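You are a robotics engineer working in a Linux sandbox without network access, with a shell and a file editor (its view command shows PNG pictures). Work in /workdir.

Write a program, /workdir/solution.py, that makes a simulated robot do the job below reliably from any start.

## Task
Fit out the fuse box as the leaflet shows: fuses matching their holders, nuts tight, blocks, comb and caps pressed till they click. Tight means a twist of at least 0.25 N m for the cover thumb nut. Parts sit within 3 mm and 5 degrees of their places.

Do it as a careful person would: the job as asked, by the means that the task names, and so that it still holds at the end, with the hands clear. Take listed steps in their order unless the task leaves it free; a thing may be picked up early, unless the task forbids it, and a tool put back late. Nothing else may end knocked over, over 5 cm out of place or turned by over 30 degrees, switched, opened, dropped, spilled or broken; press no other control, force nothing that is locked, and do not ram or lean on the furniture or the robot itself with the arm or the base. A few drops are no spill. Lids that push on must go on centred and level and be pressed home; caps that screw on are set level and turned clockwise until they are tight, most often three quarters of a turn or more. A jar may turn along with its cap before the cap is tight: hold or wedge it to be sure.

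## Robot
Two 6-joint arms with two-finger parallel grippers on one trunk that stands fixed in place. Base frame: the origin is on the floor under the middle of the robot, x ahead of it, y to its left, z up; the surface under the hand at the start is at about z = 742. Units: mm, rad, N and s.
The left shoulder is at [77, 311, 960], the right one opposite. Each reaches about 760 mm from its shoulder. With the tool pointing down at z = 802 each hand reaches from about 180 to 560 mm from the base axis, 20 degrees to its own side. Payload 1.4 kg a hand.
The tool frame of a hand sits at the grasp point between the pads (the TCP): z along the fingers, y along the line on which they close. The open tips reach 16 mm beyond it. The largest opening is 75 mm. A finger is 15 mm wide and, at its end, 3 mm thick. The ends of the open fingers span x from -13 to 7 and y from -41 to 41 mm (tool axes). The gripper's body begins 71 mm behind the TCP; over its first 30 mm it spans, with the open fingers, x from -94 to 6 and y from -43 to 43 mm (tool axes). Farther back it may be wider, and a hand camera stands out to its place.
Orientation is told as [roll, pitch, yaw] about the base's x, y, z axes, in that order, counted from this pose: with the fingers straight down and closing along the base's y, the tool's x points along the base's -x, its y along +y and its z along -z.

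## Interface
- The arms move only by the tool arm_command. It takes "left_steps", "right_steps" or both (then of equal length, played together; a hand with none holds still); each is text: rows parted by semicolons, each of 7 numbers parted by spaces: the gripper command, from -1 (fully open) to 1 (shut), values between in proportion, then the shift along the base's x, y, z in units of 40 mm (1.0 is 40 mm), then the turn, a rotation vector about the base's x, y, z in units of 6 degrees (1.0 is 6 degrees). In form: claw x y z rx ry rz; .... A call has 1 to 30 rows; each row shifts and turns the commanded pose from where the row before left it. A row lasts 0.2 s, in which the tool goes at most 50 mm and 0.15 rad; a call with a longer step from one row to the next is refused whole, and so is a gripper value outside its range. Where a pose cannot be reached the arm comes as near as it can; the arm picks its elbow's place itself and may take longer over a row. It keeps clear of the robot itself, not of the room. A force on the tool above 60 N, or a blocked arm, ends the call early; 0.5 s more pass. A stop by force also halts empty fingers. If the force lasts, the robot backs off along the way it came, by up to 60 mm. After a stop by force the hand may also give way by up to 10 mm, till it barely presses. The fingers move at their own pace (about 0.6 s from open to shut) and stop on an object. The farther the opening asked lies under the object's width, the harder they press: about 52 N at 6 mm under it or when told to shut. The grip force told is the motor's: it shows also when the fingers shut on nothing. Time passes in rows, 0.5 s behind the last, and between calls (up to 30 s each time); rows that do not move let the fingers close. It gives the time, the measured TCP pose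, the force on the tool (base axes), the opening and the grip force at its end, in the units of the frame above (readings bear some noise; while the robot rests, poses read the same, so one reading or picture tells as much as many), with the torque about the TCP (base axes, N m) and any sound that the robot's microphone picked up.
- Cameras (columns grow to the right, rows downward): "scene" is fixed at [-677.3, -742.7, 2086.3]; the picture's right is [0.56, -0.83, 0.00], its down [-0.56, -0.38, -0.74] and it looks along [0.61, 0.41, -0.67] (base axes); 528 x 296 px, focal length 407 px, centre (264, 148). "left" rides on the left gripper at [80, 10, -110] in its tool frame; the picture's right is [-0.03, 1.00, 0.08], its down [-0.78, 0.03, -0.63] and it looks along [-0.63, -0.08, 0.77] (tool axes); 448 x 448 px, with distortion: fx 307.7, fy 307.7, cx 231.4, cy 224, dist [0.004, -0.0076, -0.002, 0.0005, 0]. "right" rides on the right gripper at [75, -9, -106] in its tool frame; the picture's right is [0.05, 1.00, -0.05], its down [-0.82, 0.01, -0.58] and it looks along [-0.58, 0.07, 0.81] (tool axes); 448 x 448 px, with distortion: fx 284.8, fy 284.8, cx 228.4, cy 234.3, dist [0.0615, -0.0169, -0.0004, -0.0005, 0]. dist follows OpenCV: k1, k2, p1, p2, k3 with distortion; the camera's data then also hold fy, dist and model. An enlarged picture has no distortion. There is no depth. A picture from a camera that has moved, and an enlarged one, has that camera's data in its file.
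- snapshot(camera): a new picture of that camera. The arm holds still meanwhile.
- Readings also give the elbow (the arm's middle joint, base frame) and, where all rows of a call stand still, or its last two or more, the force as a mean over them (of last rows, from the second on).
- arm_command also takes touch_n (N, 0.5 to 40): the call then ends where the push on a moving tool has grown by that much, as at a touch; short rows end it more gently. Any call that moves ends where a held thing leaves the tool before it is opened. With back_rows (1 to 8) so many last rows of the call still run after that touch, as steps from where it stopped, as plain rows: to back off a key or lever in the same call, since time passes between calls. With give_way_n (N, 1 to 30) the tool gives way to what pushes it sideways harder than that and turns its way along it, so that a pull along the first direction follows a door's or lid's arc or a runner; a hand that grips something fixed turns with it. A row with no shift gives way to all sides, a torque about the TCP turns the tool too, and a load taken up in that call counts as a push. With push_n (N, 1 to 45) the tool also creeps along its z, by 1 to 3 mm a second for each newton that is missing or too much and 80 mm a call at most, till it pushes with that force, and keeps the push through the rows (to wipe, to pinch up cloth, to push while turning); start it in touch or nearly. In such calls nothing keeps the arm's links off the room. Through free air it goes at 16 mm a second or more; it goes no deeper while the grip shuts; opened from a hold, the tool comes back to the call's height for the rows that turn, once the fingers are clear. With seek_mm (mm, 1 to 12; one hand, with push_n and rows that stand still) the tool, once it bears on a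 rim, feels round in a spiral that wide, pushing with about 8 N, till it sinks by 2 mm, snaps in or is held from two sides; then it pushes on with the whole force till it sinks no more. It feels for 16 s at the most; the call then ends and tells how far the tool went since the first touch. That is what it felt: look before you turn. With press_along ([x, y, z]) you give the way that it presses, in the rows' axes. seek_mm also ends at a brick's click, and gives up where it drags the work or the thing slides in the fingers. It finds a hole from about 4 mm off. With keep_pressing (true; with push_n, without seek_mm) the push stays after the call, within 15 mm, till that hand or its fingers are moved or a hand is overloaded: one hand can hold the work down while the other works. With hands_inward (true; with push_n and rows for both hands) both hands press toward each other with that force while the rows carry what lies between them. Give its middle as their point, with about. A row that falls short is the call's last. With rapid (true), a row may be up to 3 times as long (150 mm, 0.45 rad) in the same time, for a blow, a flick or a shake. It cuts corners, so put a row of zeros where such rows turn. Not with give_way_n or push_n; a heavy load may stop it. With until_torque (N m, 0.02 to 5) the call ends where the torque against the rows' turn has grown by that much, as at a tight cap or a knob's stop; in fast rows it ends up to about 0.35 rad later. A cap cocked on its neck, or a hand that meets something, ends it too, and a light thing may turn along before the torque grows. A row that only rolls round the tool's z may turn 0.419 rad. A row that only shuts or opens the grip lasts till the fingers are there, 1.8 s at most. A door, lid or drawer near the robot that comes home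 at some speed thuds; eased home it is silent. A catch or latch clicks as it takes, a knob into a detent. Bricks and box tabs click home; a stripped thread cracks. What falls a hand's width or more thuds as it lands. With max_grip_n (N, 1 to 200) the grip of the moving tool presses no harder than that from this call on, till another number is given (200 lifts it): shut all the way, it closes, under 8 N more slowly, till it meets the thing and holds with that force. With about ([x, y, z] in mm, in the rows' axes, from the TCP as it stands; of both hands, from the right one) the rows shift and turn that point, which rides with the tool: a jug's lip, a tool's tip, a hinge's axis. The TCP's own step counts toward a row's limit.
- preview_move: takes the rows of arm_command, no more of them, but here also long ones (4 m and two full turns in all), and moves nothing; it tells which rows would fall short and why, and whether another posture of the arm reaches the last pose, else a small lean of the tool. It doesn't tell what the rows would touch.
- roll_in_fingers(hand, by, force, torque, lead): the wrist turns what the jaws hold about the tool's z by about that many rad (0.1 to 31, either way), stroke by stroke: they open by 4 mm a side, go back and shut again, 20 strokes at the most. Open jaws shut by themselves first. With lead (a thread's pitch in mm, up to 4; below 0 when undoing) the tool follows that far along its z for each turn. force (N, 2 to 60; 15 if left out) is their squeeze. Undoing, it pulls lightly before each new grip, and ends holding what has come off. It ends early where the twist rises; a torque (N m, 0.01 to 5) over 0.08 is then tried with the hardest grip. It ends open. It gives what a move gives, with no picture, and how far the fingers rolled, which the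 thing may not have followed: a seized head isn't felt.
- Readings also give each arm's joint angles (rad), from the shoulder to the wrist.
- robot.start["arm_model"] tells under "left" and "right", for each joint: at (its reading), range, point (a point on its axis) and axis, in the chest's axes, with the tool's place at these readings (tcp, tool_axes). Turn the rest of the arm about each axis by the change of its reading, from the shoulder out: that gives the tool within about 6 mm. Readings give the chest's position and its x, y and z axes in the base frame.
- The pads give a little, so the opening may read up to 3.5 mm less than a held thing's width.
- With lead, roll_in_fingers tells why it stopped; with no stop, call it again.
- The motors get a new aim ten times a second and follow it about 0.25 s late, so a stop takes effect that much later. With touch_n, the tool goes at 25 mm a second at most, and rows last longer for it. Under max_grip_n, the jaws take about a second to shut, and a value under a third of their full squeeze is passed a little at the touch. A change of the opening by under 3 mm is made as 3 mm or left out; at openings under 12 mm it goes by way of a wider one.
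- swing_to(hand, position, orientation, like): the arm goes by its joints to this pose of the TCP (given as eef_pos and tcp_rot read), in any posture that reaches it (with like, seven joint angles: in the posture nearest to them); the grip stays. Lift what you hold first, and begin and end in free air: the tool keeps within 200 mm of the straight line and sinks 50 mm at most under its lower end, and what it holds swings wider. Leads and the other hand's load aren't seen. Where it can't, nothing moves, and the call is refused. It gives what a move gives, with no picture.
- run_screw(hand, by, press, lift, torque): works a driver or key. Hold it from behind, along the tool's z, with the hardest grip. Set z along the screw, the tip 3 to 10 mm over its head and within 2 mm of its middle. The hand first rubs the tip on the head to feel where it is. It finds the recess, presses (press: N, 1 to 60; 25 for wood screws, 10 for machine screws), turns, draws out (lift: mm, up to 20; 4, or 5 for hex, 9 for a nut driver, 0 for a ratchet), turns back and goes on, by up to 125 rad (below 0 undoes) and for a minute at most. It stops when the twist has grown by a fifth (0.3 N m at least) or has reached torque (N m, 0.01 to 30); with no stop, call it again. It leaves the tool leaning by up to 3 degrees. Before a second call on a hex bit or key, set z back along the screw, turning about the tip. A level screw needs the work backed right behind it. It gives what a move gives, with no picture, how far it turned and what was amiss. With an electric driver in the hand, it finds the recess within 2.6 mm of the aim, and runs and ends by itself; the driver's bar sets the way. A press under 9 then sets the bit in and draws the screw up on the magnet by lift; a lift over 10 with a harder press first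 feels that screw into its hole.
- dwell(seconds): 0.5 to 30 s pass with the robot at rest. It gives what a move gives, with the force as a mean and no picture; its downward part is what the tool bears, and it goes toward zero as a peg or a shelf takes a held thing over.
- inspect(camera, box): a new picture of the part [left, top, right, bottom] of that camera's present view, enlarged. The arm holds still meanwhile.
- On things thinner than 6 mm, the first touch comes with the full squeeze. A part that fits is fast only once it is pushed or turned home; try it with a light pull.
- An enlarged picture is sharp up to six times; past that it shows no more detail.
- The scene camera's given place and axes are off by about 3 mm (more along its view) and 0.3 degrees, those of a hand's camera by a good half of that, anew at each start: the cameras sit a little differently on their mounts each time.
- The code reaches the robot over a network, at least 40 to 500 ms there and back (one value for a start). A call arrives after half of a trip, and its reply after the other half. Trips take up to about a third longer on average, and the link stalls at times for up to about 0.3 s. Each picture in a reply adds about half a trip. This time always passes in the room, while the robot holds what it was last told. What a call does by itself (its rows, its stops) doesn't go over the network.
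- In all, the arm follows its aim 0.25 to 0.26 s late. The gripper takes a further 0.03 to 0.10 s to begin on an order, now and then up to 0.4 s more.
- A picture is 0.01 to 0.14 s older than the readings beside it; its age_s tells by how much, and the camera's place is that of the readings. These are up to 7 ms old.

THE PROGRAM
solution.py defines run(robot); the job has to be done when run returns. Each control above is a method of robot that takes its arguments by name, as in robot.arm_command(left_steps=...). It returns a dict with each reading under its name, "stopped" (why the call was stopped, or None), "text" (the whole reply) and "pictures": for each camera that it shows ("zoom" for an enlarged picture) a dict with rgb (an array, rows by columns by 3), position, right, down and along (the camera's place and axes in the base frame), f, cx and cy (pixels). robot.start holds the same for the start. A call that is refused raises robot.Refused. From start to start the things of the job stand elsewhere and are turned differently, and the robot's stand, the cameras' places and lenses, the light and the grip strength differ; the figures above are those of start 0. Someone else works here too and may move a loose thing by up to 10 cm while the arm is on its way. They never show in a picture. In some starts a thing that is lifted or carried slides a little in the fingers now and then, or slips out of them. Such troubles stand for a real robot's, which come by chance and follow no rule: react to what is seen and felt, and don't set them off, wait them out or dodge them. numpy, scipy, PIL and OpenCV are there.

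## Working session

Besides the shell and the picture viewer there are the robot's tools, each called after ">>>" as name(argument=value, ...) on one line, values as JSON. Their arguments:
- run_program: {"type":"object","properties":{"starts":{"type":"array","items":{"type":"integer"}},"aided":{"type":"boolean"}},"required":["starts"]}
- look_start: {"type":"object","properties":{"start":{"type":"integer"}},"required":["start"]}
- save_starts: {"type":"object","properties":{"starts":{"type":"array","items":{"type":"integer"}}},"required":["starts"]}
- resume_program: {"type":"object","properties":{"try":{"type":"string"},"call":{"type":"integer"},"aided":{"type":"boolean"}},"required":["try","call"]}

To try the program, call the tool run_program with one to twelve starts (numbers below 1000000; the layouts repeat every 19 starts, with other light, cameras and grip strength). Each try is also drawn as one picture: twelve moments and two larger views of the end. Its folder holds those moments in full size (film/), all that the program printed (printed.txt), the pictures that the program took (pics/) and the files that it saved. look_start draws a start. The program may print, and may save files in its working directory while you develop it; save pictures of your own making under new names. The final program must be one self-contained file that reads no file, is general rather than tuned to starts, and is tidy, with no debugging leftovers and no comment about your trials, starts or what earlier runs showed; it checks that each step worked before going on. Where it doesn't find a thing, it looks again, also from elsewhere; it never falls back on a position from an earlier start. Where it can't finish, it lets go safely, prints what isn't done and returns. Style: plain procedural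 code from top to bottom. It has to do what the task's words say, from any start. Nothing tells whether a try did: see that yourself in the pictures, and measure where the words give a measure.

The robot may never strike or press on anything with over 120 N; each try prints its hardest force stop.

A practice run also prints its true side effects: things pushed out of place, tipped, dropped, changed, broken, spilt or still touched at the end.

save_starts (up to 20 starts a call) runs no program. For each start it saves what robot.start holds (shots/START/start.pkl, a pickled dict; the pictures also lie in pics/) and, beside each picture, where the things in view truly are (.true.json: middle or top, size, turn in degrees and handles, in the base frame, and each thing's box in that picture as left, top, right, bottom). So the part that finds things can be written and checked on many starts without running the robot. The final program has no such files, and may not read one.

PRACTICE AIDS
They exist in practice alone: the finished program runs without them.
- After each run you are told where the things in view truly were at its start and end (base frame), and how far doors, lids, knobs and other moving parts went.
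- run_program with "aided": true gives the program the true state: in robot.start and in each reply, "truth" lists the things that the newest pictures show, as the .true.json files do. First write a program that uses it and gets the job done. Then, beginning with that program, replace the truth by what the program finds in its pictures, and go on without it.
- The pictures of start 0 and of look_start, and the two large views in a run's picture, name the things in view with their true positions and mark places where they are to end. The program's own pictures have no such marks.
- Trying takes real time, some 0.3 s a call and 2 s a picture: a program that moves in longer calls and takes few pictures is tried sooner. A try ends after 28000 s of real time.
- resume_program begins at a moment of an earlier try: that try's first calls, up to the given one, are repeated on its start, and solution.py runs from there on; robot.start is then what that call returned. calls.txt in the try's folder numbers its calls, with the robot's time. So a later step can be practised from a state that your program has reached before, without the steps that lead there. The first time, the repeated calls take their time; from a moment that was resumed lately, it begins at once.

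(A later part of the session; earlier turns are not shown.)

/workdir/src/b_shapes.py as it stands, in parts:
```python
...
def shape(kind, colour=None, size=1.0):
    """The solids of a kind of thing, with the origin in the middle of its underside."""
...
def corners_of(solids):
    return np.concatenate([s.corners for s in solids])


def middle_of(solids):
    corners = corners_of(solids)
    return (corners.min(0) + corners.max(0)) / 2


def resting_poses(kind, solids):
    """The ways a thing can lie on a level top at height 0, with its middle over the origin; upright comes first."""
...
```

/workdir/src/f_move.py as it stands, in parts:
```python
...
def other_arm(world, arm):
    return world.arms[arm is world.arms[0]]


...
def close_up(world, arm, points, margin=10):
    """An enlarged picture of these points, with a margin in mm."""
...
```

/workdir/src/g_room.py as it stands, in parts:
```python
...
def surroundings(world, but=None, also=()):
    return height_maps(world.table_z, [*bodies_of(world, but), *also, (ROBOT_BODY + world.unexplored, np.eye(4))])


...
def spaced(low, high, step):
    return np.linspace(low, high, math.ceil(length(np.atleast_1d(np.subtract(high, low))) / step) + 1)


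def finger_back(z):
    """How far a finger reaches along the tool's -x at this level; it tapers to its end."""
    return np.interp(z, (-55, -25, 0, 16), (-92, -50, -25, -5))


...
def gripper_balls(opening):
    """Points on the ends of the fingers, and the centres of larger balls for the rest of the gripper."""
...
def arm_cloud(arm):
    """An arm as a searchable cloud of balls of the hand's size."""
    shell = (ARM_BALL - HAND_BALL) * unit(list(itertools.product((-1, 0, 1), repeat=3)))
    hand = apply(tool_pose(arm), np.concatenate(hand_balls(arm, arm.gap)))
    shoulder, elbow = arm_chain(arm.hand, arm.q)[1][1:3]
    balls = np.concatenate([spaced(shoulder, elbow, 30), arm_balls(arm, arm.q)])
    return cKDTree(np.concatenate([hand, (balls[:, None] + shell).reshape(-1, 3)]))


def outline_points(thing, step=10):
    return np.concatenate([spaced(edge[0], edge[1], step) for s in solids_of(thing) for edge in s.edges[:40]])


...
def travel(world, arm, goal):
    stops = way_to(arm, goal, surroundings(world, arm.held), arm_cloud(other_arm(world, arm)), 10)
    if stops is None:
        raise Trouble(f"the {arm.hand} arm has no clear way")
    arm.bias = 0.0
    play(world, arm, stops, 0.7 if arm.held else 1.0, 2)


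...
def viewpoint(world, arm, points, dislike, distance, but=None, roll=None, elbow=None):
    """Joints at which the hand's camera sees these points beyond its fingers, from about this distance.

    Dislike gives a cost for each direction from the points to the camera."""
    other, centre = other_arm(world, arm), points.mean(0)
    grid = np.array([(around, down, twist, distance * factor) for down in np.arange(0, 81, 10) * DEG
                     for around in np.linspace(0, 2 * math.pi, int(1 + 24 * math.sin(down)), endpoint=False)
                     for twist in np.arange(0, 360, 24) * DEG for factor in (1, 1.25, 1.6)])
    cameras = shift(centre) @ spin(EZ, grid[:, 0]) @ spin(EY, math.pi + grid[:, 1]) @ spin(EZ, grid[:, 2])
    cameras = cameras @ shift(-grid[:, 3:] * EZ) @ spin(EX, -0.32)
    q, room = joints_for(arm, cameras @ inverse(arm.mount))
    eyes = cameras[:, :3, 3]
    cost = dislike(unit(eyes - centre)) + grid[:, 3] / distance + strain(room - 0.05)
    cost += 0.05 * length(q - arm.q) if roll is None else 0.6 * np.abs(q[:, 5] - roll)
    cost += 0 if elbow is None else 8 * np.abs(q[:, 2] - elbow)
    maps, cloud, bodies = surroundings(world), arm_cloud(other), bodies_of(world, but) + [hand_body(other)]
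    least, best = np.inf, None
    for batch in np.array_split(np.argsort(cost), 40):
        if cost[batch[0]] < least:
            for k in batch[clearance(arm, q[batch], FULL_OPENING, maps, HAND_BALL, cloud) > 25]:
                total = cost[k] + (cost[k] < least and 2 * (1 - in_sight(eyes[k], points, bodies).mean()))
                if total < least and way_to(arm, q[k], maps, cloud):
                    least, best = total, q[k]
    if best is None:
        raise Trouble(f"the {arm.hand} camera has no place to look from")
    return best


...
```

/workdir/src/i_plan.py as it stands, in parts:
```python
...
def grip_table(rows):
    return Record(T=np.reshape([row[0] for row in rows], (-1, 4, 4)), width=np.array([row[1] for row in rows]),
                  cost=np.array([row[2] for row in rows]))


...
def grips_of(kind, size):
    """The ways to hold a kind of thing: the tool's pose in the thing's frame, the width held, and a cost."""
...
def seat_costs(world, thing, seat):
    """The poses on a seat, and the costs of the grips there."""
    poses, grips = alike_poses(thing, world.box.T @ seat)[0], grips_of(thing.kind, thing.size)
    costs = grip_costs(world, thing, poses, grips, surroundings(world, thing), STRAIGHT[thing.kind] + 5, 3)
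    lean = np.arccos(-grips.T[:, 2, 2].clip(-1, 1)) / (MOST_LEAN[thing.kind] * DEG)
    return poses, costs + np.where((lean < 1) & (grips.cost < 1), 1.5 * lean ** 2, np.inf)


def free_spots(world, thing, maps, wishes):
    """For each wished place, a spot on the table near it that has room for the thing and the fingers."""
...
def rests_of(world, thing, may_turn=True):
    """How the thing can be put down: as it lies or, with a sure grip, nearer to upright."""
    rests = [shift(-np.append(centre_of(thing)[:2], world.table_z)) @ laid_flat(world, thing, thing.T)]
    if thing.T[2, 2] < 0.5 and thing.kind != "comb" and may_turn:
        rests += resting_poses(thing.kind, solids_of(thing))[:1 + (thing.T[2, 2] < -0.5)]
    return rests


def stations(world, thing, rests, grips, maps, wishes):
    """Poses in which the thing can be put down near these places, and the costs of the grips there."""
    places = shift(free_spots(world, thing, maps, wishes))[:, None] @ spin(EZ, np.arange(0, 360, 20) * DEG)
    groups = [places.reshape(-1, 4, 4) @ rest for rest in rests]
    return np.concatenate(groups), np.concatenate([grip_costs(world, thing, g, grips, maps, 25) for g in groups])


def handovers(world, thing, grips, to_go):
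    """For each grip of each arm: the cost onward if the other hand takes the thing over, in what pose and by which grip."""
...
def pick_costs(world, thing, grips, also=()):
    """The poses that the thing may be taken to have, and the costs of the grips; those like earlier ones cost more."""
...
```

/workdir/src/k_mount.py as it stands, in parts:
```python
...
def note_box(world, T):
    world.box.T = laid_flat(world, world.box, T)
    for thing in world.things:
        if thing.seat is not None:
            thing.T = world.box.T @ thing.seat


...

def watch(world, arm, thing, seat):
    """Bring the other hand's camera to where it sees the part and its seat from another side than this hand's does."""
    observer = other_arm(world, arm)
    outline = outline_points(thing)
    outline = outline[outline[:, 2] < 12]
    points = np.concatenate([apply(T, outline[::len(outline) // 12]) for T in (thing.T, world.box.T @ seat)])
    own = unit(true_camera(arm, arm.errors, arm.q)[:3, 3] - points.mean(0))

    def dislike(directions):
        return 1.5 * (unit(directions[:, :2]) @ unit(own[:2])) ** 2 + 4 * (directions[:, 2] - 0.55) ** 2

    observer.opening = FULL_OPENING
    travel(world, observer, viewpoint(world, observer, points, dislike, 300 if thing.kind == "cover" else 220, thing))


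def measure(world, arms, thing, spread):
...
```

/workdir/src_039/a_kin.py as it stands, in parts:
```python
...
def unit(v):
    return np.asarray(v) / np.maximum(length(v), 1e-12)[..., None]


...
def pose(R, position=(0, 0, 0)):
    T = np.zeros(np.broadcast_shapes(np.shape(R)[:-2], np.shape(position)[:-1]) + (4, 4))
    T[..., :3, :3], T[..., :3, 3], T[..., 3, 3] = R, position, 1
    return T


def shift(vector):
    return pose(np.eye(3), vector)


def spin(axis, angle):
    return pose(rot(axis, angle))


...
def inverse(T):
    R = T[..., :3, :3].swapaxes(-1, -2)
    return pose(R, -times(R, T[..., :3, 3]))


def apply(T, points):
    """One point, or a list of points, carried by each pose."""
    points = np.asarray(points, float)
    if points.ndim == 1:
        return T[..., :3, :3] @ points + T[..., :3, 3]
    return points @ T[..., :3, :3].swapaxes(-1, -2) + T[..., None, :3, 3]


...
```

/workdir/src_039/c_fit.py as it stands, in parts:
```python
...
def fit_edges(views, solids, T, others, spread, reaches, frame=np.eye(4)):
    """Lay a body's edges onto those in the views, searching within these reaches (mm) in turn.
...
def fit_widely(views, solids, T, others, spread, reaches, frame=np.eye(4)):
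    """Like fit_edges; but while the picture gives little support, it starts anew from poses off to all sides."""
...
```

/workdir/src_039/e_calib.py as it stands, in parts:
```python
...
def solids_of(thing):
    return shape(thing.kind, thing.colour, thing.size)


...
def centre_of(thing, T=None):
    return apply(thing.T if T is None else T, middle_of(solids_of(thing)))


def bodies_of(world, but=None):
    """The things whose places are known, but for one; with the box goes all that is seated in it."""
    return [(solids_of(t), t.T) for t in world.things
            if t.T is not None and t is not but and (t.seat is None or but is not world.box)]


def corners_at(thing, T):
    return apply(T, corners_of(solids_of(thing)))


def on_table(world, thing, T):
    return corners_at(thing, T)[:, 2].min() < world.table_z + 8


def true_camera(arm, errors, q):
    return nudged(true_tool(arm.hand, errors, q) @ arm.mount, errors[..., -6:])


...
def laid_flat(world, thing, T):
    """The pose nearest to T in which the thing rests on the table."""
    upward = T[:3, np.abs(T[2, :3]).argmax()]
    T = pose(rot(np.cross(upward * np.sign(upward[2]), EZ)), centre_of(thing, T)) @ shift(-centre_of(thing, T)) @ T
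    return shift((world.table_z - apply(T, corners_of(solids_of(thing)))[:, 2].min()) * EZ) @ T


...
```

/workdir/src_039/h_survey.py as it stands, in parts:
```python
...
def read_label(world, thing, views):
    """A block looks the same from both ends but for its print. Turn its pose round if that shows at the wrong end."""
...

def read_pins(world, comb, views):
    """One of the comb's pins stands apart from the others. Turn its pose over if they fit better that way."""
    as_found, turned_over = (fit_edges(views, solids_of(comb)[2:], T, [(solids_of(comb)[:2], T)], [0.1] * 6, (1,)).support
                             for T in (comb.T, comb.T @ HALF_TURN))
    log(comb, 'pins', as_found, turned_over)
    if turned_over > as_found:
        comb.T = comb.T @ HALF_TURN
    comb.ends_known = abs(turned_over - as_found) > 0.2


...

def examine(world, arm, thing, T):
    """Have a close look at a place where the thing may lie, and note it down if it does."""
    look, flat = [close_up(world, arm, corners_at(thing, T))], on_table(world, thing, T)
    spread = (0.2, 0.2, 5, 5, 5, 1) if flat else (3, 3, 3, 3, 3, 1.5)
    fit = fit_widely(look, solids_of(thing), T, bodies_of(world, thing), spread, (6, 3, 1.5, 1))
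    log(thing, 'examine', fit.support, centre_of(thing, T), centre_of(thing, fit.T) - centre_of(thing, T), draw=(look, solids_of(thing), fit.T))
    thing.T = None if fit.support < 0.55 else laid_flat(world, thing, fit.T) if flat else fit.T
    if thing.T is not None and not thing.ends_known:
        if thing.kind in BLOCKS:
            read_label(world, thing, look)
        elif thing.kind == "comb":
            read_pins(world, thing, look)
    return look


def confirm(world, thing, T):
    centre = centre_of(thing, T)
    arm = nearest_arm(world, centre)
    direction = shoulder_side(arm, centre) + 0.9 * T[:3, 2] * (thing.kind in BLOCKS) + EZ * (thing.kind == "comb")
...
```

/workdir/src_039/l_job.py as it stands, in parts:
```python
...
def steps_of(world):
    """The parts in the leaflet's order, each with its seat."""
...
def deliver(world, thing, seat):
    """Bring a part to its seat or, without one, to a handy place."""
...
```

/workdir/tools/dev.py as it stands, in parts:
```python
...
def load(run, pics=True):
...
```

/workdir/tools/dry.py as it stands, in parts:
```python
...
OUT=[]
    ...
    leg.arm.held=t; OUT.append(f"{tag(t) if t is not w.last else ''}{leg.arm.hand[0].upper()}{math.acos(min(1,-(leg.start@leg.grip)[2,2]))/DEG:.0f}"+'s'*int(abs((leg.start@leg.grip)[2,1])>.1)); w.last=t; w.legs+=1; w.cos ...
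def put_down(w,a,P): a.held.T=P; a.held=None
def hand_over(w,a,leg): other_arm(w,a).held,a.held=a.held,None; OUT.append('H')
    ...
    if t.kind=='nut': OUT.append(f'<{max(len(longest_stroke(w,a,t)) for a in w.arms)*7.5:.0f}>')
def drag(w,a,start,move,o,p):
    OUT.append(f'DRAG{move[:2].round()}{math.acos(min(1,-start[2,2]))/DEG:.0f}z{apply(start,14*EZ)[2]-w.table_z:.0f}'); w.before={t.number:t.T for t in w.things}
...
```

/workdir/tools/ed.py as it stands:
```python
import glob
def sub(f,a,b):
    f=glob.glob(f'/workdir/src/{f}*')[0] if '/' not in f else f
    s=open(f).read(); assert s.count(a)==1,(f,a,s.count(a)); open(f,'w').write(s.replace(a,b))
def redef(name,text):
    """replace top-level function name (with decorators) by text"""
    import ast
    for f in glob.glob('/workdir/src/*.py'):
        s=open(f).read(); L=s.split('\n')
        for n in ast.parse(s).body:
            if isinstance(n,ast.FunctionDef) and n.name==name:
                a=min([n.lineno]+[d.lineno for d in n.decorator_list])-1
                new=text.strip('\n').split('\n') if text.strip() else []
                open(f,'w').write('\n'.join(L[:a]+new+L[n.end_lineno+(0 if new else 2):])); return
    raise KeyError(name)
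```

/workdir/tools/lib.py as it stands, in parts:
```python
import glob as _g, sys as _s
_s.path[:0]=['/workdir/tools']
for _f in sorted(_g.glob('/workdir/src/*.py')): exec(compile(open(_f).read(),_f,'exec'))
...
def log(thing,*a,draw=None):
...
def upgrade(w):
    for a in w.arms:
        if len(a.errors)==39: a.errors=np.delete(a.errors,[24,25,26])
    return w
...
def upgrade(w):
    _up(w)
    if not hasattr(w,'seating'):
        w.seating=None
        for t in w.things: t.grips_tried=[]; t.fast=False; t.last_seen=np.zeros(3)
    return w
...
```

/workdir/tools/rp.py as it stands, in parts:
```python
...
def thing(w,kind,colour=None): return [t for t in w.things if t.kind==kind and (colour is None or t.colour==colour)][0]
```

```bash
cd /workdir; cat > /tmp/e2.py <<'EOF'
import sys; sys.path.insert(0,'/workdir/tools')
from ed import *
sub('g_','''[hand, (balls[:, None] + shell).reshape(-1, 3)]''','''[hand, elbow + 2.3 * shell, (balls[:, None] + shell).reshape(-1, 3)]''')
redef('read_pins','''
def read_ends(world, thing, views):
    """Only its pins tell the comb's ends apart, and only its handle the cover's. Turn the pose round if they fit better so."""
    telling, rest = ([s for s in solids_of(thing) if (s.paint in ("copper", "grey")) == tells] for tells in (True, False))
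    as_found, turned_round = (fit_edges(views, telling, T, [(rest, T)], [0.1] * 6, (1,)).support for T in (thing.T, thing.T @ HALF_TURN))
    log(thing, 'ends', as_found, turned_round)
    if turned_round > as_found:
        thing.T = thing.T @ HALF_TURN
    thing.ends_known = abs(turned_round - as_found) > 0.2


def read_face(world, thing, views, support):
    """Caps and nuts are both black and round. See whether either of them, on any of its faces, fits clearly better."""
    place = shift((*centre_of(thing)[:2], world.table_z))
    for kind in ("cap", "nut"):
        solids = shape(kind, None, thing.size)
        for rest in resting_poses(kind, solids):
            for T in place @ spin(EZ, np.arange(0, 360, 360 if abs(rest[2, 2]) > 0.5 else 30) * DEG) @ rest:
                fit = fit_edges(views, solids, T, bodies_of(world, thing), (0.2, 0.2, 15, 5, 5, 1), (6, 3, 1.5, 1))
                if fit.support > support + 0.12:
                    log(thing, 'rather', kind, T[2, 2], fit.support)
                    support, thing.T = fit.support - 0.12, laid_flat(world, thing, fit.T) if kind == thing.kind else None
''')
redef('examine','''
def examine(world, arm, thing, T):
    """Have a close look at a place where the thing may lie, and note it down if it does."""
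    look, flat = [close_up(world, arm, corners_at(thing, T))], on_table(world, thing, T)
    spread = (0.2, 0.2, 5, 5, 5, 1) if flat else (3, 3, 3, 3, 3, 1.5)
    fit = fit_widely(look, solids_of(thing), T, bodies_of(world, thing), spread, (6, 3, 1.5, 1))
    log(thing, 'examine', fit.support, centre_of(thing, T), centre_of(thing, fit.T) - centre_of(thing, T), draw=(look, solids_of(thing), fit.T))
    thing.T = laid_flat(world, thing, fit.T) if flat else fit.T
    if fit.support < (0.38 if thing.kind == "nut" else 0.55):
        thing.T = None
    elif thing.kind in ("cap", "nut") and fit.support < 0.7 and flat:
        read_face(world, thing, look, fit.support)
    elif thing.kind in BLOCKS and not thing.ends_known:
        read_label(world, thing, look)
    elif thing.kind in ("comb", "cover") and not thing.ends_known:
        read_ends(world, thing, look)
    return look
''')
redef('watch','''
def watch(world, arm, thing, seat):
    """Bring the other hand's camera to where it sees the part and its seat from another side than this hand's does."""
    observer = other_arm(world, arm)
    outline = outline_points(thing)
    outline = outline[outline[:, 2] < 15]
    points = np.concatenate([apply(T, outline[::len(outline) // count]) for T, count in ((thing.T, 18), (world.box.T @ seat, 6))])
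    own = unit(true_camera(arm, arm.errors, arm.q)[:3, 3] - points.mean(0))

    def dislike(directions):
        return 2 * (directions @ own) ** 2 + 3 * (directions[:, 2] - 0.55) ** 2

    observer.opening = FULL_OPENING
    travel(world, observer, viewpoint(world, observer, points, dislike, 300 if thing.kind == "cover" else 220, thing))
''')
sub('g_','(cost[k] < least and 2 * (1 -','(cost[k] < least and 3 * (1 -')
EOF
python3 /tmp/e2.py; cat tools/rp.py tools/off.py; grep -n "def solids_of" -A22 src/*.py | cut -d- -f3- | cut -c1-150
```

```text
from sv import *
import lib,glob
class Stub:
    class Refused(Exception): pass
    def __init__(s,L): s.L=L; s.n=0
    def inspect(s,**kw):
        s.n+=1; assert s.L[s.n][1]=='inspect',(s.n,s.L[s.n][1])
        return {'pictures':{'zoom':decode(dict(s.L[s.n][3]['pictures']['zoom']))}}
_L={}
def log_of(run):
    if run not in _L: _L[run]={e[0]:e for e in load('/workdir/runs/'+run,False)}
    return _L[run]
def world_at(run,n):
    """checkpoint before call n, with the arms as they were read last at or before call n; next picture is call n+1"""
    c=max(k for k in (int(f.split('ck')[-1][:-4]) for f in glob.glob(f'/workdir/runs/{run}/ck*.pkl')) if k<=n)
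    w=pickle.load(open(f'/workdir/runs/{run}/ck{c}.pkl','rb')); w.robot=Stub(log_of(run)); upgrade(w); goto(w,n); return w
def goto(w,n):
    L=w.robot.L; w.robot.n=n
    while 'left_eef_pos' not in L[n][3]: n-=1
    o=LOG[0]; LOG[0]=open(os.devnull,'w'); take_in(w,L[n][3]); LOG[0]=o
def view_at(w,n):
    goto(w,n-1); return picture(w,w.arms[HANDS.index(w.robot.L[n][2]['camera'])])
def truth_at(L,n):
    while 'truth' not in L[n][3]: n-=1
    t=L[n][3]['truth']; return t['things'] if isinstance(t,dict) else t
def thing(w,kind,colour=None): return [t for t in w.things if t.kind==kind and (colour is None or t.colour==colour)][0]
from sv import *
def old_world(s):
    w=pickle.load(open(f'/workdir/v/L{s}.pkl','rb'))
    for a in w.arms: a.bias=0.
    for t in w.things: t.seat=None
    return upgrade(w)
def top_view(w,extra=()):
    im=np.full((480,760,3),60,np.uint8)
    f=lambda P:np.stack([380-P[...,1]/2,470-P[...,0]/2],-1).astype(np.int32)
    for top,c,p in sorted([(apply(t.T,s.corners)[:,2].max(),apply(t.T,s.corners),s.paint) for t in w.things if t.T is not None for s in solids_of(t)],key=lambda x:x[0]): cv2.fillConvexPoly(im,cv2.convexHull(f(c)),PAINT[p][::-1])
    for h in HANDS: cv2.circle(im,tuple(map(int,f(arm_base(h)))),350,(0,160,160))
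    for P in extra: cv2.polylines(im,[f(np.array(P))],False,(255,0,255))
    return im
src/e_calib.py:9:def solids_of(thing):
    return shape(thing.kind, thing.colour, thing.size)


def name_of(thing):
    return f"{thing.colour} {thing.kind}" if thing.colour in COLOURS else thing.kind


def centre_of(thing, T=None):
    return apply(thing.T if T is None else T, middle_of(solids_of(thing)))


def bodies_of(world, but=None):
    """The things whose places are known, but for one; with the box goes all that is seated in it."""
    return [(solids_of(t), t.T) for t in world.things
            if t.T is not None and t is not but and (t.seat is None or but is not world.box)]


def corners_at(thing, T):
    return apply(T, corners_of(solids_of(thing)))


def on_table(world, thing, T):
```

```bash
cd /workdir; cat > tools/dry_rest.py <<'EOF'
"""planner dry run for each kind in each resting pose"""
import sys; sys.path[:0]=['/workdir/tools']
from dry import *
def one(job):
    ck,kind,r,heading=job; OUT.clear(); w=upgrade(pickle.load(open(ck,'rb'))); w.reserved=[]; w.last=None; w.legs=0
    note_box(w,shift((490-w.box.T[0,3],0,0))@w.box.T); t0=time.time()
    for t,seat in steps_of(w):
        if t.kind==kind: break
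        t.seat=seat
    note_box(w,w.box.T); t.T=shift(free_spots(w,t,surroundings(w,t),[(400,-300)])[0])@spin(EZ,heading*DEG)@resting_poses(kind,solids_of(t))[r]
    try: lib.deliver(w,t,seat)
    except Trouble as e: OUT.append('!!'+str(e))
    return f'{kind}{r} {time.time()-t0:.0f}s '+' '.join(OUT)[:70]
if __name__=='__main__':
    import multiprocessing; cv2.setNumThreads(1)
    jobs=[(sys.argv[1],k,r,int(sys.argv[2])) for k in sys.argv[3:] or STRAIGHT for r in range(len(resting_poses(k,shape(k,'red'))))]
    for r in multiprocessing.Pool(2).imap(one,jobs): print(r,flush=True)
EOF
for d in runs/039_*; do ls $d/ck*.pkl | sed 's/.*ck//; s/.pkl//' | sort -n | head -1 | xargs -I{} echo $d/ck{}.pkl; done > v/cks.txt; for d in runs/035_start20*; do ls $d/ck*.pkl | sed 's/.*ck//; s/.pkl//' | sort -n | head -1 | xargs -I{} echo $d/ck{}.pkl; done >> v/cks.txt; cat v/cks.txt | tr '\n' ' '; python3 tools/dry_rest.py $(sed -n 3p v/cks.txt) 40
```

```text
runs/039_start191/ck199.pkl runs/039_start192/ck195.pkl runs/039_start197/ck195.pkl runs/039_start203/ck197.pkl runs/039_start204/ck197.pkl runs/039_start205/ck195.pkl runs/039_start206/ck271.pkl runs/039_start207/ck198.pkl runs/035_start200/ck183.pkl runs/035_start201/ck185.pkl runs/035_start202/ck185.pkl isolator0 1s isoR0 R15
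isolator1 1s isoR0 L45 R15
isolator2 1s isoR40 R15
holder0 1s bholR0 R25
holder1 1s bholR0 L35 R25
holder2 97s DRAG[26.  0.]5z4 DRAG[  0. -26.]0z4 DRAG[ 0. 26.]5z4 DRAG[  0. -26.]0z
holder3 1s bholR40 R25
comb0 79s DRAG[26.  0.]0z4 DRAG[26.  0.]0z4 DRAG[26.  0.]0z4 DRAG[ 0. 26.]0z4 DR
comb1 2s comR0 L5 H (4.3)
comb2 5s comR15s R15s R15s R15s R15s R15s R15s R15s R15s R15s R15s R15s R15s R1
cover0 0s covR5
nut0 0s nutR25 <150>
nut1 1s nutR0 L50 <150>
nut2 56s DRAG[-26.   0.]0z4 DRAG[ 0. 26.]0z4 DRAG[ 0. 26.]0z4 DRAG[  0. -26.]0z
fuse0 0s bfusR0
fuse1 53s DRAG[-26.   0.]0z4 DRAG[ 0. 26.]0z4 DRAG[  0. -26.]0z4 DRAG[ 0. 26.]0z
cap0 0s capR0
cap1 2s capR0 L50 R0
cap2 55s DRAG[ 0. 26.]0z4 DRAG[  0. -26.]0z4 DRAG[ 0. 26.]0z4 DRAG[  0. -26.]0z
```

```bash
cd /workdir; cat > /tmp/t2.py <<'EOF'
import sys; sys.path[:0]=['/workdir/tools']
from dry import *
for kind,r in (('fuse',1),('comb',0),('comb',2),('nut',2),('cap',2),('holder',2)):
    w=upgrade(pickle.load(open('runs/039_start197/ck195.pkl','rb'))); w.reserved=[]
    note_box(w,shift((490-w.box.T[0,3],0,0))@w.box.T)
    for t,seat in steps_of(w):
        if t.kind==kind: break
        t.seat=seat
    note_box(w,w.box.T); t.T=shift(free_spots(w,t,surroundings(w,t),[(400,-300)])[0])@spin(EZ,40*DEG)@resting_poses(kind,solids_of(t))[r]
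    g=grips_of(kind,t.size); s,p=pick_costs(w,t,g); se,m=seat_costs(w,t,seat); pl,pu=stations(w,t,rests_of(w,t),g,surroundings(w,t),REGRIP_PLACES)
    f=lambda c:set(np.flatnonzero(np.isfinite(c).any((0,1))))
    print(kind,r,w.size,centre_of(t),'picks',len(f(p)),'seat',len(f(m)),'both',len(f(p)&f(m)),[(round(pl[k,2,2]),len(f(pu[k:k+54])),len(f(pu[k:k+54])&f(p)),len(f(pu[k:k+54])&f(m))) for k in range(0,len(pl),54)])
    if kind in ROUND:
      for nm,c in (('p',p),('seat',m),*[(round(pl[k,2,2]),pu[k:k+54]) for k in range(0,len(pl),54)]):
        ii=np.array(sorted(f(c))); print('  ',nm,{int(k):[int(round(math.degrees(math.atan2(g.T[i,0,2],-g.T[i,2,2])))) for i in (ii[ii//72==k][[0,-1]])] for k in np.unique(ii//72)} if len(ii) else None)
print([round(t.T[2,2]) for t in upgrade(pickle.load(open('runs/039_start197/ck195.pkl','rb'))).things])
EOF
python3 /tmp/t2.py
```

```text
fuse 1 0.9401 [ 380.   -350.    741.31] picks 13 seat 42 both 0 [(0, 12, 5, 0), (1, 126, 0, 42)]
   p {2: [100, 80], 4: [-80, -105], 5: [-75, -80]}
   seat {0: [10, -20], 1: [20, -10], 2: [10, -20], 3: [20, -10], 4: [10, -20], 5: [20, -10]}
   0 {2: [100, 75], 3: [105, 80]}
   1 {0: [55, -45], 1: [45, -55], 2: [55, -45], 3: [45, -55], 4: [55, -45], 5: [45, -55]}
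comb 0 0.9401 [ 320.   -220.    741.29] picks 5 seat 7 both 0 [(0, 10, 5, 0)]
comb 2 0.9401 [ 320.   -220.    748.81] picks 0 seat 7 both 0 [(-1, 0, 0, 0)]
nut 2 0.9401 [ 400.   -360.    743.24] picks 36 seat 30 both 0 [(-1, 36, 36, 0), (1, 108, 0, 28), (0, 138, 0, 1)]
   p {2: [180, -175], 3: [180, -175]}
   seat {0: [40, -40], 1: [40, -40]}
   -1 {2: [180, -175], 3: [180, -175]}
   1 {0: [50, -35], 1: [35, -50], 4: [50, -35], 5: [35, -50], 6: [50, -35], 7: [35, -50]}
   0 {0: [140, 55], 1: [125, 40], 2: [140, 55], 3: [125, 40], 4: [140, 55], 5: [125, 40], 6: [125, 55], 7: [125, 55]}
cap 2 0.9401 [ 370.   -350.    746.46] picks 36 seat 28 both 0 [(-1, 36, 36, 0), (1, 118, 0, 28), (0, 86, 0, 0)]
   p {2: [180, -175], 3: [180, -175]}
   seat {0: [40, -25], 1: [25, -40]}
   -1 {2: [180, -175], 3: [180, -175]}
   1 {0: [50, -35], 1: [35, -50], 2: [5, -5], 3: [5, -5], 4: [50, -40], 5: [40, -50], 6: [50, -40], 7: [40, -50]}
   0 {0: [110, 55], 1: [125, 70], 2: [110, 55], 3: [125, 70], 4: [140, 55], 5: [125, 40], 6: [90, 90], 7: [90, 90]}
holder 2 0.9401 [ 320. -230.  762.] picks 45 seat 3 both 0 [(-1, 66, 45, 0), (1, 210, 0, 3), (0, 74, 0, 0)]
[1, 1, 1, 1, 0, 1, 0, 1, 0, 0, 1, 1, 1, 1, 1, 1, 1, 1, 1, 1]
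```

```bash
cd /workdir; cat > /tmp/t3.py <<'EOF'
import json,glob,collections
C=collections.defaultdict(set)
for f in glob.glob('/workdir/shots/*/**/*.true.json',recursive=True):
    s=int(f.split('/')[3]); d=json.load(open(f)); d=d['things'] if isinstance(d,dict) else d
    for a in d: C[(a['name'].split()[-1],round((a.get('tilt') or 0)/10)*10)].add(s)
for k in sorted(C): print(k,len(C[k]),sorted(C[k])[:12] if len(C[k])<25 else '')
print(d[0])
EOF
python3 /tmp/t3.py; cat runs/03[59]_*/log.txt | grep -E "left the tool" | grep TROUBLE | sed 's/stopped in.*@/@/' | cut -c1-120
```

```text
('base', 0) 10 [2, 3, 6, 7, 8, 11, 22, 31, 32, 38]
('block', 0) 17 [0, 1, 3, 6, 13, 14, 16, 18, 19, 20, 22, 25]
('block', 90) 22 [2, 4, 5, 7, 8, 9, 10, 11, 12, 15, 17, 21]
('cap', 0) 39 
('comb', 90) 38 
('cover', 0) 39 
('fuse', 0) 39 
('holder', 0) 14 [2, 5, 7, 10, 13, 15, 18, 21, 24, 26, 29, 32]
('holder', 90) 39 
('nut', 0) 39 
('rack', 0) 1 [21]
('rack', 180) 2 [11, 32]
{'name': 'blue cartridge fuse', 'centre': [750.0, 315.0, 754.0], 'size': [10.0, 10.0, 38.0], 'yaw': -109.0, 'tilt': 0, 'foot_top_z': [735.0, 774.0], 'box': [162, 355, 171, 377]}
454  TROUBLE @ make_room deliver free_up deliver put_down come_over travel play 
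368  TROUBLE @ make_room deliver put_down come_over travel play 
598  TROUBLE @ fit_part deliver put_down come_over travel play 
1150  TROUBLE @ fit_part deliver mount secure tighten steer play 
1043  TROUBLE @ fit_part deliver put_down come_over travel play 
```

```bash
cd /workdir; cat > /tmp/t2.py <<'EOF'
import sys; sys.path[:0]=['/workdir/tools']
from dry import *
kind='comb'
for r in (0,1):
    w=upgrade(pickle.load(open('runs/039_start197/ck195.pkl','rb'))); w.reserved=[]
    note_box(w,shift((490-w.box.T[0,3],0,0))@w.box.T)
    for t,seat in steps_of(w):
        if t.kind==kind: break
        t.seat=seat
    note_box(w,w.box.T); t.T=shift(free_spots(w,t,surroundings(w,t),[(400,-300)])[0])@spin(EZ,40*DEG)@resting_poses(kind,solids_of(t))[r]
    g=grips_of(kind,t.size); s,p=pick_costs(w,t,g); se,m=seat_costs(w,t,seat); pl,pu=stations(w,t,rests_of(w,t),g,surroundings(w,t),REGRIP_PLACES)
    h,me=handovers(w,t,g,m.min(0))
    d=lambda i:f"{(apply(g.T[i],PAD_Z*EZ)/t.size).round()} z{g.T[i,:3,2].round(1)} x{g.T[i,:3,0].round()}"
    for i in np.flatnonzero(np.isfinite(pu).any((0,1))): print(r,d(i),pu.min(0)[:,i],h[:,i])
for i in np.flatnonzero(np.isfinite(m).any((0,1))): print('seat',d(i),m.min(0)[:,i])
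print(w.box.T[:2])
EOF
python3 /tmp/t2.py; grep -hE "comb (closed|LEG)" runs/039_*/log.txt | grep -A1 "hand " | cut -c1-90 | grep closed
```

```text
0 [-36.   4.  12.] z[-0.1 -1.   0. ] x[-1.  0.  0.] [0.34 0.34] [inf inf]
0 [-36.   4.  12.] z[-0. -1.  0.] x[-1.  0.  0.] [0.33 0.34] [inf inf]
0 [-36.   4.  12.] z[ 0.1 -1.   0. ] x[-1. -0.  0.] [0.34 0.34] [inf inf]
0 [-36.   4.  12.] z[ 0.2 -1.   0. ] x[-1. -0.  0.] [0.85 0.85] [inf inf]
0 [-36.   4.  12.] z[ 0.3 -1.   0. ] x[-1. -0.  0.] [0.89 0.88] [inf inf]
0 [-31.   4.  12.] z[-0.3 -1.   0. ] x[ 1. -0.  0.] [0.88 0.88] [inf inf]
0 [-32.   4.  12.] z[-0.2 -1.   0. ] x[ 1. -0.  0.] [0.85 0.86] [inf inf]
0 [-32.   4.  12.] z[-0.1 -1.   0. ] x[ 1. -0.  0.] [0.34 0.34] [inf inf]
0 [-32.   4.  12.] z[-0. -1.  0.] x[ 1. -0.  0.] [0.33 0.33] [inf inf]
0 [-32.   4.  12.] z[ 0.1 -1.   0. ] x[ 1.  0. -0.] [0.34 0.34] [inf inf]
1 [-36.  -4.  12.] z[0.3 1.  0. ] x[-1.  0.  0.] [0.89 0.88] [8.95  inf]
1 [-36.  -4.  12.] z[0.2 1.  0. ] x[-1.  0.  0.] [0.85 0.85] [inf inf]
1 [-36.  -4.  12.] z[0.1 1.  0. ] x[-1.  0.  0.] [0.34 0.34] [inf inf]
1 [-36.  -4.  12.] z[0. 1. 0.] x[-1.  0.  0.] [0.33 0.34] [inf inf]
1 [-36.  -4.  12.] z[-0.1  1.   0. ] x[-1. -0.  0.] [0.34 0.34] [inf inf]
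1 [-32.  -4.  12.] z[0.1 1.  0. ] x[ 1. -0.  0.] [0.34 0.34] [3.95  inf]
1 [-32.  -4.  12.] z[0. 1. 0.] x[ 1. -0.  0.] [0.33 0.33] [4.05  inf]
1 [-32.  -4.  12.] z[-0.1  1.   0. ] x[ 1.  0. -0.] [0.34 0.34] [4.29  inf]
1 [-32.  -4.  12.] z[-0.2  1.   0. ] x[ 1.  0. -0.] [0.85 0.86] [4.55  inf]
1 [-31.  -4.  12.] z[-0.3  1.   0. ] x[ 1.  0. -0.] [0.88 0.88] [4.77  inf]
seat [ 0.  0. 22.] z[-0.2  0.  -1. ] x[ 1.  0. -0.] [ inf 0.98]
seat [ 0.  0. 22.] z[-0.3  0.  -1. ] x[ 1.  0. -0.] [ inf 0.83]
seat [ 0.  0. 22.] z[-0.3  0.  -0.9] x[ 1.  0. -0.] [ inf 0.99]
seat [ 0.  0. 22.] z[-0.4  0.  -0.9] x[ 1.  0. -0.] [ inf 1.22]
seat [ 0.  0. 22.] z[-0.5  0.  -0.9] x[ 1.  0. -1.] [ inf 1.52]
seat [ 0.  0. 22.] z[-0.6  0.  -0.8] x[ 1.  0. -1.] [ inf 1.87]
seat [ 0.  0. 22.] z[-0.6  0.  -0.8] x[ 1.  0. -1.] [ inf 2.28]
[[ -0.41   0.91   0.   490.  ]
 [ -0.91  -0.41   0.   -38.07]]
769 comb closed 5.5 6.3 [-0.0 0.3 -0.1 0.6 0.5 1.0] 
596 comb closed 5.1 6.0 [-0.1 0.3 0.0 0.4 0.3 -0.1] 
729 comb closed 4.5 5.5 [0.1 0.3 0.2 0.8 0.6 -0.8] 
691 comb closed 5.0 5.8 [-0.3 0.6 -0.2 2.0 1.0 -1.7] 
640 comb closed 9.2 5.9 [-0.1 -0.1 0.0 -0.1 0.3 -0.1] 
686 comb closed 5.2 5.9 [0.1 -0.1 0.1 -0.3 0.5 0.8] 
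602 comb closed 5.1 6.0 [0.1 0.0 -0.0 0.0 0.5 1.1] 
640 comb closed 4.7 5.7 [0.1 0.0 -0.1 -1.0 0.2 0.3] 
928 comb closed 4.8 5.6 [-0.0 0.0 -0.0 0.0 -0.0 0.1] 
```

```bash
cd /workdir; cat > /tmp/e3.py <<'EOF'
import sys; sys.path.insert(0,'/workdir/tools')
from ed import *
redef('between_pins','''
def pinch_poses(point, axis):
    """The tool's poses all round that close along this axis with the pads on this point."""
    z = rot(axis, np.arange(0, 360, 5) * DEG) @ np.roll(axis, 1)
    return np.concatenate([pose(np.stack([np.cross(y, z), y + 0 * z, z], -1), point - PAD_Z * z) for y in (axis, -axis)])


def low_poses(point, axis, up):
    """Pinches of a thin thing that touches the table at this point: however they lean, the fingers end just over the table."""
    T = pinch_poses(point, axis)
    T = T[T[:, :3, 2] @ up < -0.7]
    return shift(np.outer(1.8 - ((apply(T, gripper_balls(0)[0]) - point) @ up).min(1), up)) @ T


def bar_grips(size):
    """Grips on the bar of a comb that lies on its side, with one finger midway between two pins."""
    grips = []
    for x, up in itertools.product((np.mean(COMB_PINS[:2]), np.mean(COMB_PINS[3:])), (EY, -EY)):
        for T in low_poses(size * ((x, 0, 11.55) - 5 * up), EZ, up):
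            T = shift(spaced(-8 * EX, 8 * EX, 0.5)) @ T
            across, _, along = apply(inverse(T), size * np.outer(COMB_PINS, EX)).T
            room = np.max([along - 16, across - 7, 0.62 * (finger_back(along) - across)], 0).min(0) - 2 * size
            if room.max() > 1.5:
                grips.append((T[room.argmax()], 5.9 * size, 1 + 4 / room.max()))
    return grips
''')
redef('grips_of','''
@functools.lru_cache(None)
def grips_of(kind, size):
    """The ways to hold a kind of thing: the tool's pose in the thing's frame, the width held, and a cost.
    Only those that cost less than 1 serve for seating it."""
    half = 17.8 if kind == "isolator" else 10.8
    pinches = {
        "cover": [((x, -45.85, 40), EY, 14.9, abs(x) / 50) for x in (0, -25, 25)]
                 + [((x, 0, 27), EX, 39.2, 12) for x in (-82.4, 82.4)] + [((0, 42.45, 27), EY, 39.2, 6)],
        "comb": [((0, y, 21.5), EX, 24, abs(y) / 3) for y in (0, -3.5, 3.5)] + [((0, 0, 22.5), EY, 9.6, 0)],
        "fuse": [((x, 0, 33), EY, 10, abs(x) / 7) for x in (0, -3.5, 3.5)],
        "cap": [((0, 0, z), EY, 18.8, cost) for z, cost in ((14, 0), (17, 1), (8, 1))],
        "nut": [((0, 0, z), EY, 24.6, cost) for z, cost in ((11, 0), (13.5, 1), (2.5, 1))],
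    }.get(kind, [((x, 0, 44), EY, 44, abs(x) / 20) for x in (0, -4, 4)]
          + [((0, y, z), EX, 2 * half, 1) for y, z in ((0, 40), (-30, 18), (30, 18))]
          + [((0, y, 14.9), EZ, SHOULDER_Z, 1) for y in (-35, 35)])
    grips = [(T, size * width, cost) for point, axis, width, cost in pinches for T in pinch_poses(size * np.array(point), axis)]
    if kind == "fuse":
        grips += [(T, 10 * size, 1) for T in low_poses(size * np.array([5, 0, 31]), EY, -EX)]
    return grip_table(grips + (bar_grips(size) if kind == "comb" else []))
''')
redef('rests_of','''
def rests_of(world, thing, may_turn=True):
    """How the thing can be put down: as it lies or, with a sure grip, nearer to upright.
    Caps and nuts are too low for a full quarter turn, so they are let go a little tilted."""
    solids, rests = solids_of(thing), [shift(-np.append(centre_of(thing)[:2], world.table_z)) @ laid_flat(world, thing, thing.T)]
    for rest in resting_poses(thing.kind, solids) if may_turn else ():
        if 0.5 < rest[2, 2] - rests[0][2, 2] < 1.5:
            rests += [set_on_level(solids, spin(EY, tilt * DEG) @ rest) for tilt in ((-10, 10) if thing.kind in ("cap", "nut") else (0,))]
    return rests
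''')
redef('resting_poses','''
def set_on_level(solids, T):
    """The pose T, shifted to touch a level top at height 0 with its middle over the origin."""
    return shift((*-apply(T, middle_of(solids))[:2], -apply(T, corners_of(solids))[:, 2].min())) @ T


def resting_poses(kind, solids):
    """The ways a thing can lie on a level top; upright comes first."""
    turns = {"holder": [(EY, 90), (EY, 180), (EX, 90)], "isolator": [(EY, 90), (EX, 90)], "fuse": [(EY, 90)],
             "cap": [(EY, 90), (EY, 180)], "nut": [(EY, 90), (EY, 180)], "comb": [(EX, 90), (EX, -90)]}.get(kind, [])
    return [set_on_level(solids, spin(axis, angle * DEG)) for axis, angle in [(EZ, 0)] * (kind != "comb") + turns]
''')
EOF
python3 /tmp/e3.py; sed -i 's/def drag(w,a,start,move,o,p):/def drag(w,a,start,move,o,p):\n    if len(OUT)>60 or sum("DRAG" in s for s in OUT)>4: raise Trouble("loop")/' tools/dry.py; python3 tools/dry_rest.py $(sed -n 3p v/cks.txt) 40
```

```text
isolator0 1s isoR0 R15
isolator1 2s isoR0 L45 R15
isolator2 1s isoR40 R15
holder0 1s bholR0 R25
holder1 2s bholR0 L35 R25
holder2 46s DRAG[26.  0.]5z4 DRAG[  0. -26.]0z4 DRAG[ 0. 26.]5z4 DRAG[  0. -26.]0z
holder3 1s bholR40 R25
comb0 2s comR10 L45 H (5.7)
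comb1 2s comR10 L35 H (5.1)
cover0 0s covR5
nut0 1s nutR25 <150>
nut1 1s nutR30 L6 <150>
nut2 2s nutR45 R5 L50 <150>
fuse0 0s bfusR0
fuse1 2s bfusR0 L45 R0
cap0 0s capR0
cap1 2s capR0 R35 R10
cap2 22s DRAG[ 0. 26.]0z4 DRAG[  0. -26.]0z4 DRAG[ 0. 26.]0z4 DRAG[  0. -26.]0z
```

```bash
cd /workdir; cat > /tmp/e4.py <<'EOF'
import sys; sys.path.insert(0,'/workdir/tools')
from ed import *
sub('i_','if 0.5 < rest[2, 2] - rests[0][2, 2] < 1.5:','if rest[2, 2] > rests[0][2, 2] + 0.5:')
sub('i_','''[((0, 0, z), EY, 18.8, cost) for z, cost in ((14, 0), (17, 1), (8, 1))]''','''[((0, 0, 14), EY, 18.8, 0)] + [((x, 0, z), EY, 18.8, 1) for x in (-2, 2) for z in (7, 16)]''')
EOF
python3 /tmp/e4.py; python3 tools/dry_rest.py $(sed -n 3p v/cks.txt) 100 holder cap nut; for i in 1 2 4 5 6 7 8 9 10 11; do python3 tools/dry_rest.py $(sed -n ${i}p v/cks.txt) 100 comb | tr '\n' ' '; echo; done
```

```text
holder0 0s bholR25
holder1 1s bholL45 R25
holder2 3s bholR0 R45 L45 R25
holder3 1s bholR40 R25
cap0 0s capR0
cap1 1s capR35 R10
cap2 3s capR35 L50 R10s
nut0 0s nutR25 <150>
nut1 1s nutR45 L14s <150>
nut2 2s nutR45 R5 L50 <150>
comb0 2s comR35 H (4.8) comb1 2s comR5 H (4.8) 
comb0 2s comR35 H (4.9) comb1 2s comR5 H (4.9) 
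comb0 2s comR35 H (4.9) comb1 2s comR5 H (5.1) 
comb0 1s comR40 H (6.7) comb1 1s comR35 H (6.7) 
comb0 2s comR35 H (4.9) comb1 2s comR5 H (5.4) 
comb0 1s comR20 H (5.5) comb1 1s comR5 H (5.0) 
comb0 3s comR10 L30 H (5.3) comb1 1s comL40 H (4.9) 
comb0 1s comR35 H (6.4) comb1 2s comR35 H (6.4) 
comb0 1s comR40 H (6.1) comb1 1s comR5 H (5.9) 
comb0 1s comR5 H (5.9) comb1 1s comR5 H (5.6) 
```

```bash
cd /workdir; sed -i 's/1 + 4 \/ room.max()))/1 + 12 \/ room.max() ** 2))/' src/i_plan.py; sed -i 's/def put_down(w,a,P): a.held.T=P;/def put_down(w,a,P): a.held.T=laid_flat(w,a.held,P);/' tools/dry.py; python3 tools/dry_rest.py $(sed -n 3p v/cks.txt) 100 cap nut | tr '\n' ' '; echo; python3 tools/dry.py L0 L3 L4 L5 L6 L8 L9 $(cat v/cks.txt) | sed 's/runs\/0.._start//; s/\/ck[0-9]*.pkl//' | sed -E 's/ .?(fus|cap)[LR][0-9]+//g' | cut -c1-230
```

```text
cap0 1s capR0 cap1 2s capR35 R0 cap2 3s capR35 L45 R0 nut0 1s nutR25 <150> nut1 1s nutR45 L5 <150> nut2 2s nutR45 R0 L50 <150> 
L0 31 15s yholL5 DRAG[-55.   3.]10z29 comL42s isoL10 bholL0 R50 R15 rholL0 L35 R15 gholL25 R45 R15 yholL0 R45 R5 comL10 H (6.5) covR5 nutR15 <225> nutR0 <240> R0 R0 DRAG[55. -3.]35z7
L3 32 19s gholL0 DRAG[-112.  -14.]15z29 yholL40s covR5s isoL0 bholL25 L45 L0 rholL50 L0 gholL0 L35 L5 yholL35 L5 comL10 R20 H (4.9) covR0 L0 nutL15 <240> nutR10 <172> L0 L0 L0 DRAG[112.  14.]35z7
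L4 25 13s isoR0 DRAG[-89.  17.]15z27s DRAG[-26.   0.]60z18 yholL50 isoR0 L45 L0 bholL45 L20 rholL30 R25 gholR45 R20 yholL30 comL30 H (6.2) covR5 nutR25 <225> nutR0 <232> DRAG[ 89. -17.]40z7
L5 31 16s bholR5 DRAG[-109.    3.]20z28s DRAG[-144.  185.]60z13 comL33s isoL45 L5 bholR0 L45 L10 rholL5 L15 gholL15 L35 L15 yholL30 L20 comL35 H (5.9) covR30 L5 nutR30 <232> nutR40 <232> DRAG[109.  -3.]35z7
L6 28 13s rholR0 isoL0 DRAG[-65.  -4.]10z28 L0 bholL45 L5 rholR30 L10 gholL0 L40 L10 yholL35 R40 R5 comL30 H (6.5) covR15 nutR45 L0 <240> nutR40 <202> L0 L0 DRAG[65.  4.]35z7
L8 30 15s DRAG[-42.  14.]15z26 isoL47s L0 R45 L0 bholL30 L20 rholR45 R25 gholL0 L35 R25 yholL35 R25 comL30 H (6.4) covR10 L0 nutR30 <225> nutR0 <232> R0 R0 DRAG[ 42. -14.]15z7
L9 32 19s isoL0 rholL5 DRAG[-98.  -2.]20z29 DRAG[-66. -22.]65z15 nutR42s comL48s isoL5 L45 L0 bholL0 L40 L5 rholL35 L10 gholL0 L35 L15 yholL20 R45 R10 comL10 H (7.8) covR15 nutR35 <232> nutR30 <225> L5 DRAG[98.  2.]35z7
191 28 15s DRAG[-48.   0.]5z30 yholL38s comL42s isoL0 bholL0 R45 L0 rholL35 L0 gholL0 R45 L5 yholL0 R45 L10 comL35 H (6.4) covR20 nutL35 <240> nutL30 <180> DRAG[48. -0.]35z8
192 22 11s DRAG[-26.  -2.]0z28 isoL30 L0 bholL0 rholL0 gholL35 L45 L0 yholL45 L5 comL35 R35 H (4.9) covR25 nutL0 <240> nutR35 <232> (2.7)
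197 27 15s DRAG[-17.   8.]5z26 comL35s isoR5 R35 R20 bholL0 L35 R25 rholL0 R25 gholL35 R25 yholL0 R25 comL45 H (5.6) covR5 nutR25 <158> nutR0 <240> R0 R0
203 25 13s DRAG[-24.   1.]5z27 comL42s isoL0 bholL35 R35 L5 rholL5 R35 L5 gholL0 R35 L10 yholL10 comL30 H (6.7) covR25 L15 nutL0 <232> nutR0 <210>
204 27 15s DRAG[-19.   1.]5z28 comL47s isoL5 bholR45 R15 rholL25 L35 R20 gholR5 R45 R10 yholL45 R0 comL10 L30 H (5.1) covR5 nutR20 <225> nutR0 <240> R0 R0
205 25 12s bholL45 DRAG[-37.   3.]10z28 comR38s isoL25 L0 bholL5 rholL45 L10 gholR50 L15 yholL20 comR35 H (5.0) covR15 nutR35 <232> nutR5 <225> L0 L5 R10 DRAG[37. -3.]35z7
206 26 13s DRAG[-25.  -6.]5z27 isoL0 bholL35 L0 rholL45 L5 gholL0 R35 L5 yholL45 L10 comL10 R20 H (5.5) covR20 nutL30 <232> nutR10 <158> L0 L0 L5
207 32 20s isoR45 nutR0 DRAG[-87.  21.]10z26 DRAG[-106.   42.]60z23 gholL40 DRAG[-46.   0.]60z14 comL40 isoR10 bholL5 R35 R25 rholL50 R20 gholL35 R25 yholL10 R45 R15 comL40 H (5.6) covR30 R0 nutR10 <150> nutR0 <240> R0 R0 R0 DRAG[
200 24 13s comL16s isoL35 L15 bholL0 L35 R10 rholL25 gholL35 R5 yholL45 R0 comL25 H (5.3) covR0 nutR15 <225> nutR0 <232> R0
201 29 16s comL15s yholL42s isoR45 L15 bholL45 L20 rholL0 L35 R5 gholL40 R0 yholL10 R50 R0 comL10 L30 H (5.0) covR15 R5 nutL0 <225> nutR15 <225> R0
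202 28 16s DRAG[-44.  -3.]10z29s isoL50 L10 bholR25 R45 L15 rholL45 R5 gholL30 R5 yholL45 R0 comL40 L25 H (5.0) covR10 nutR25 <232> nutR25 <232> R5 R5 R5 DRAG[44.  3.]35z7
```

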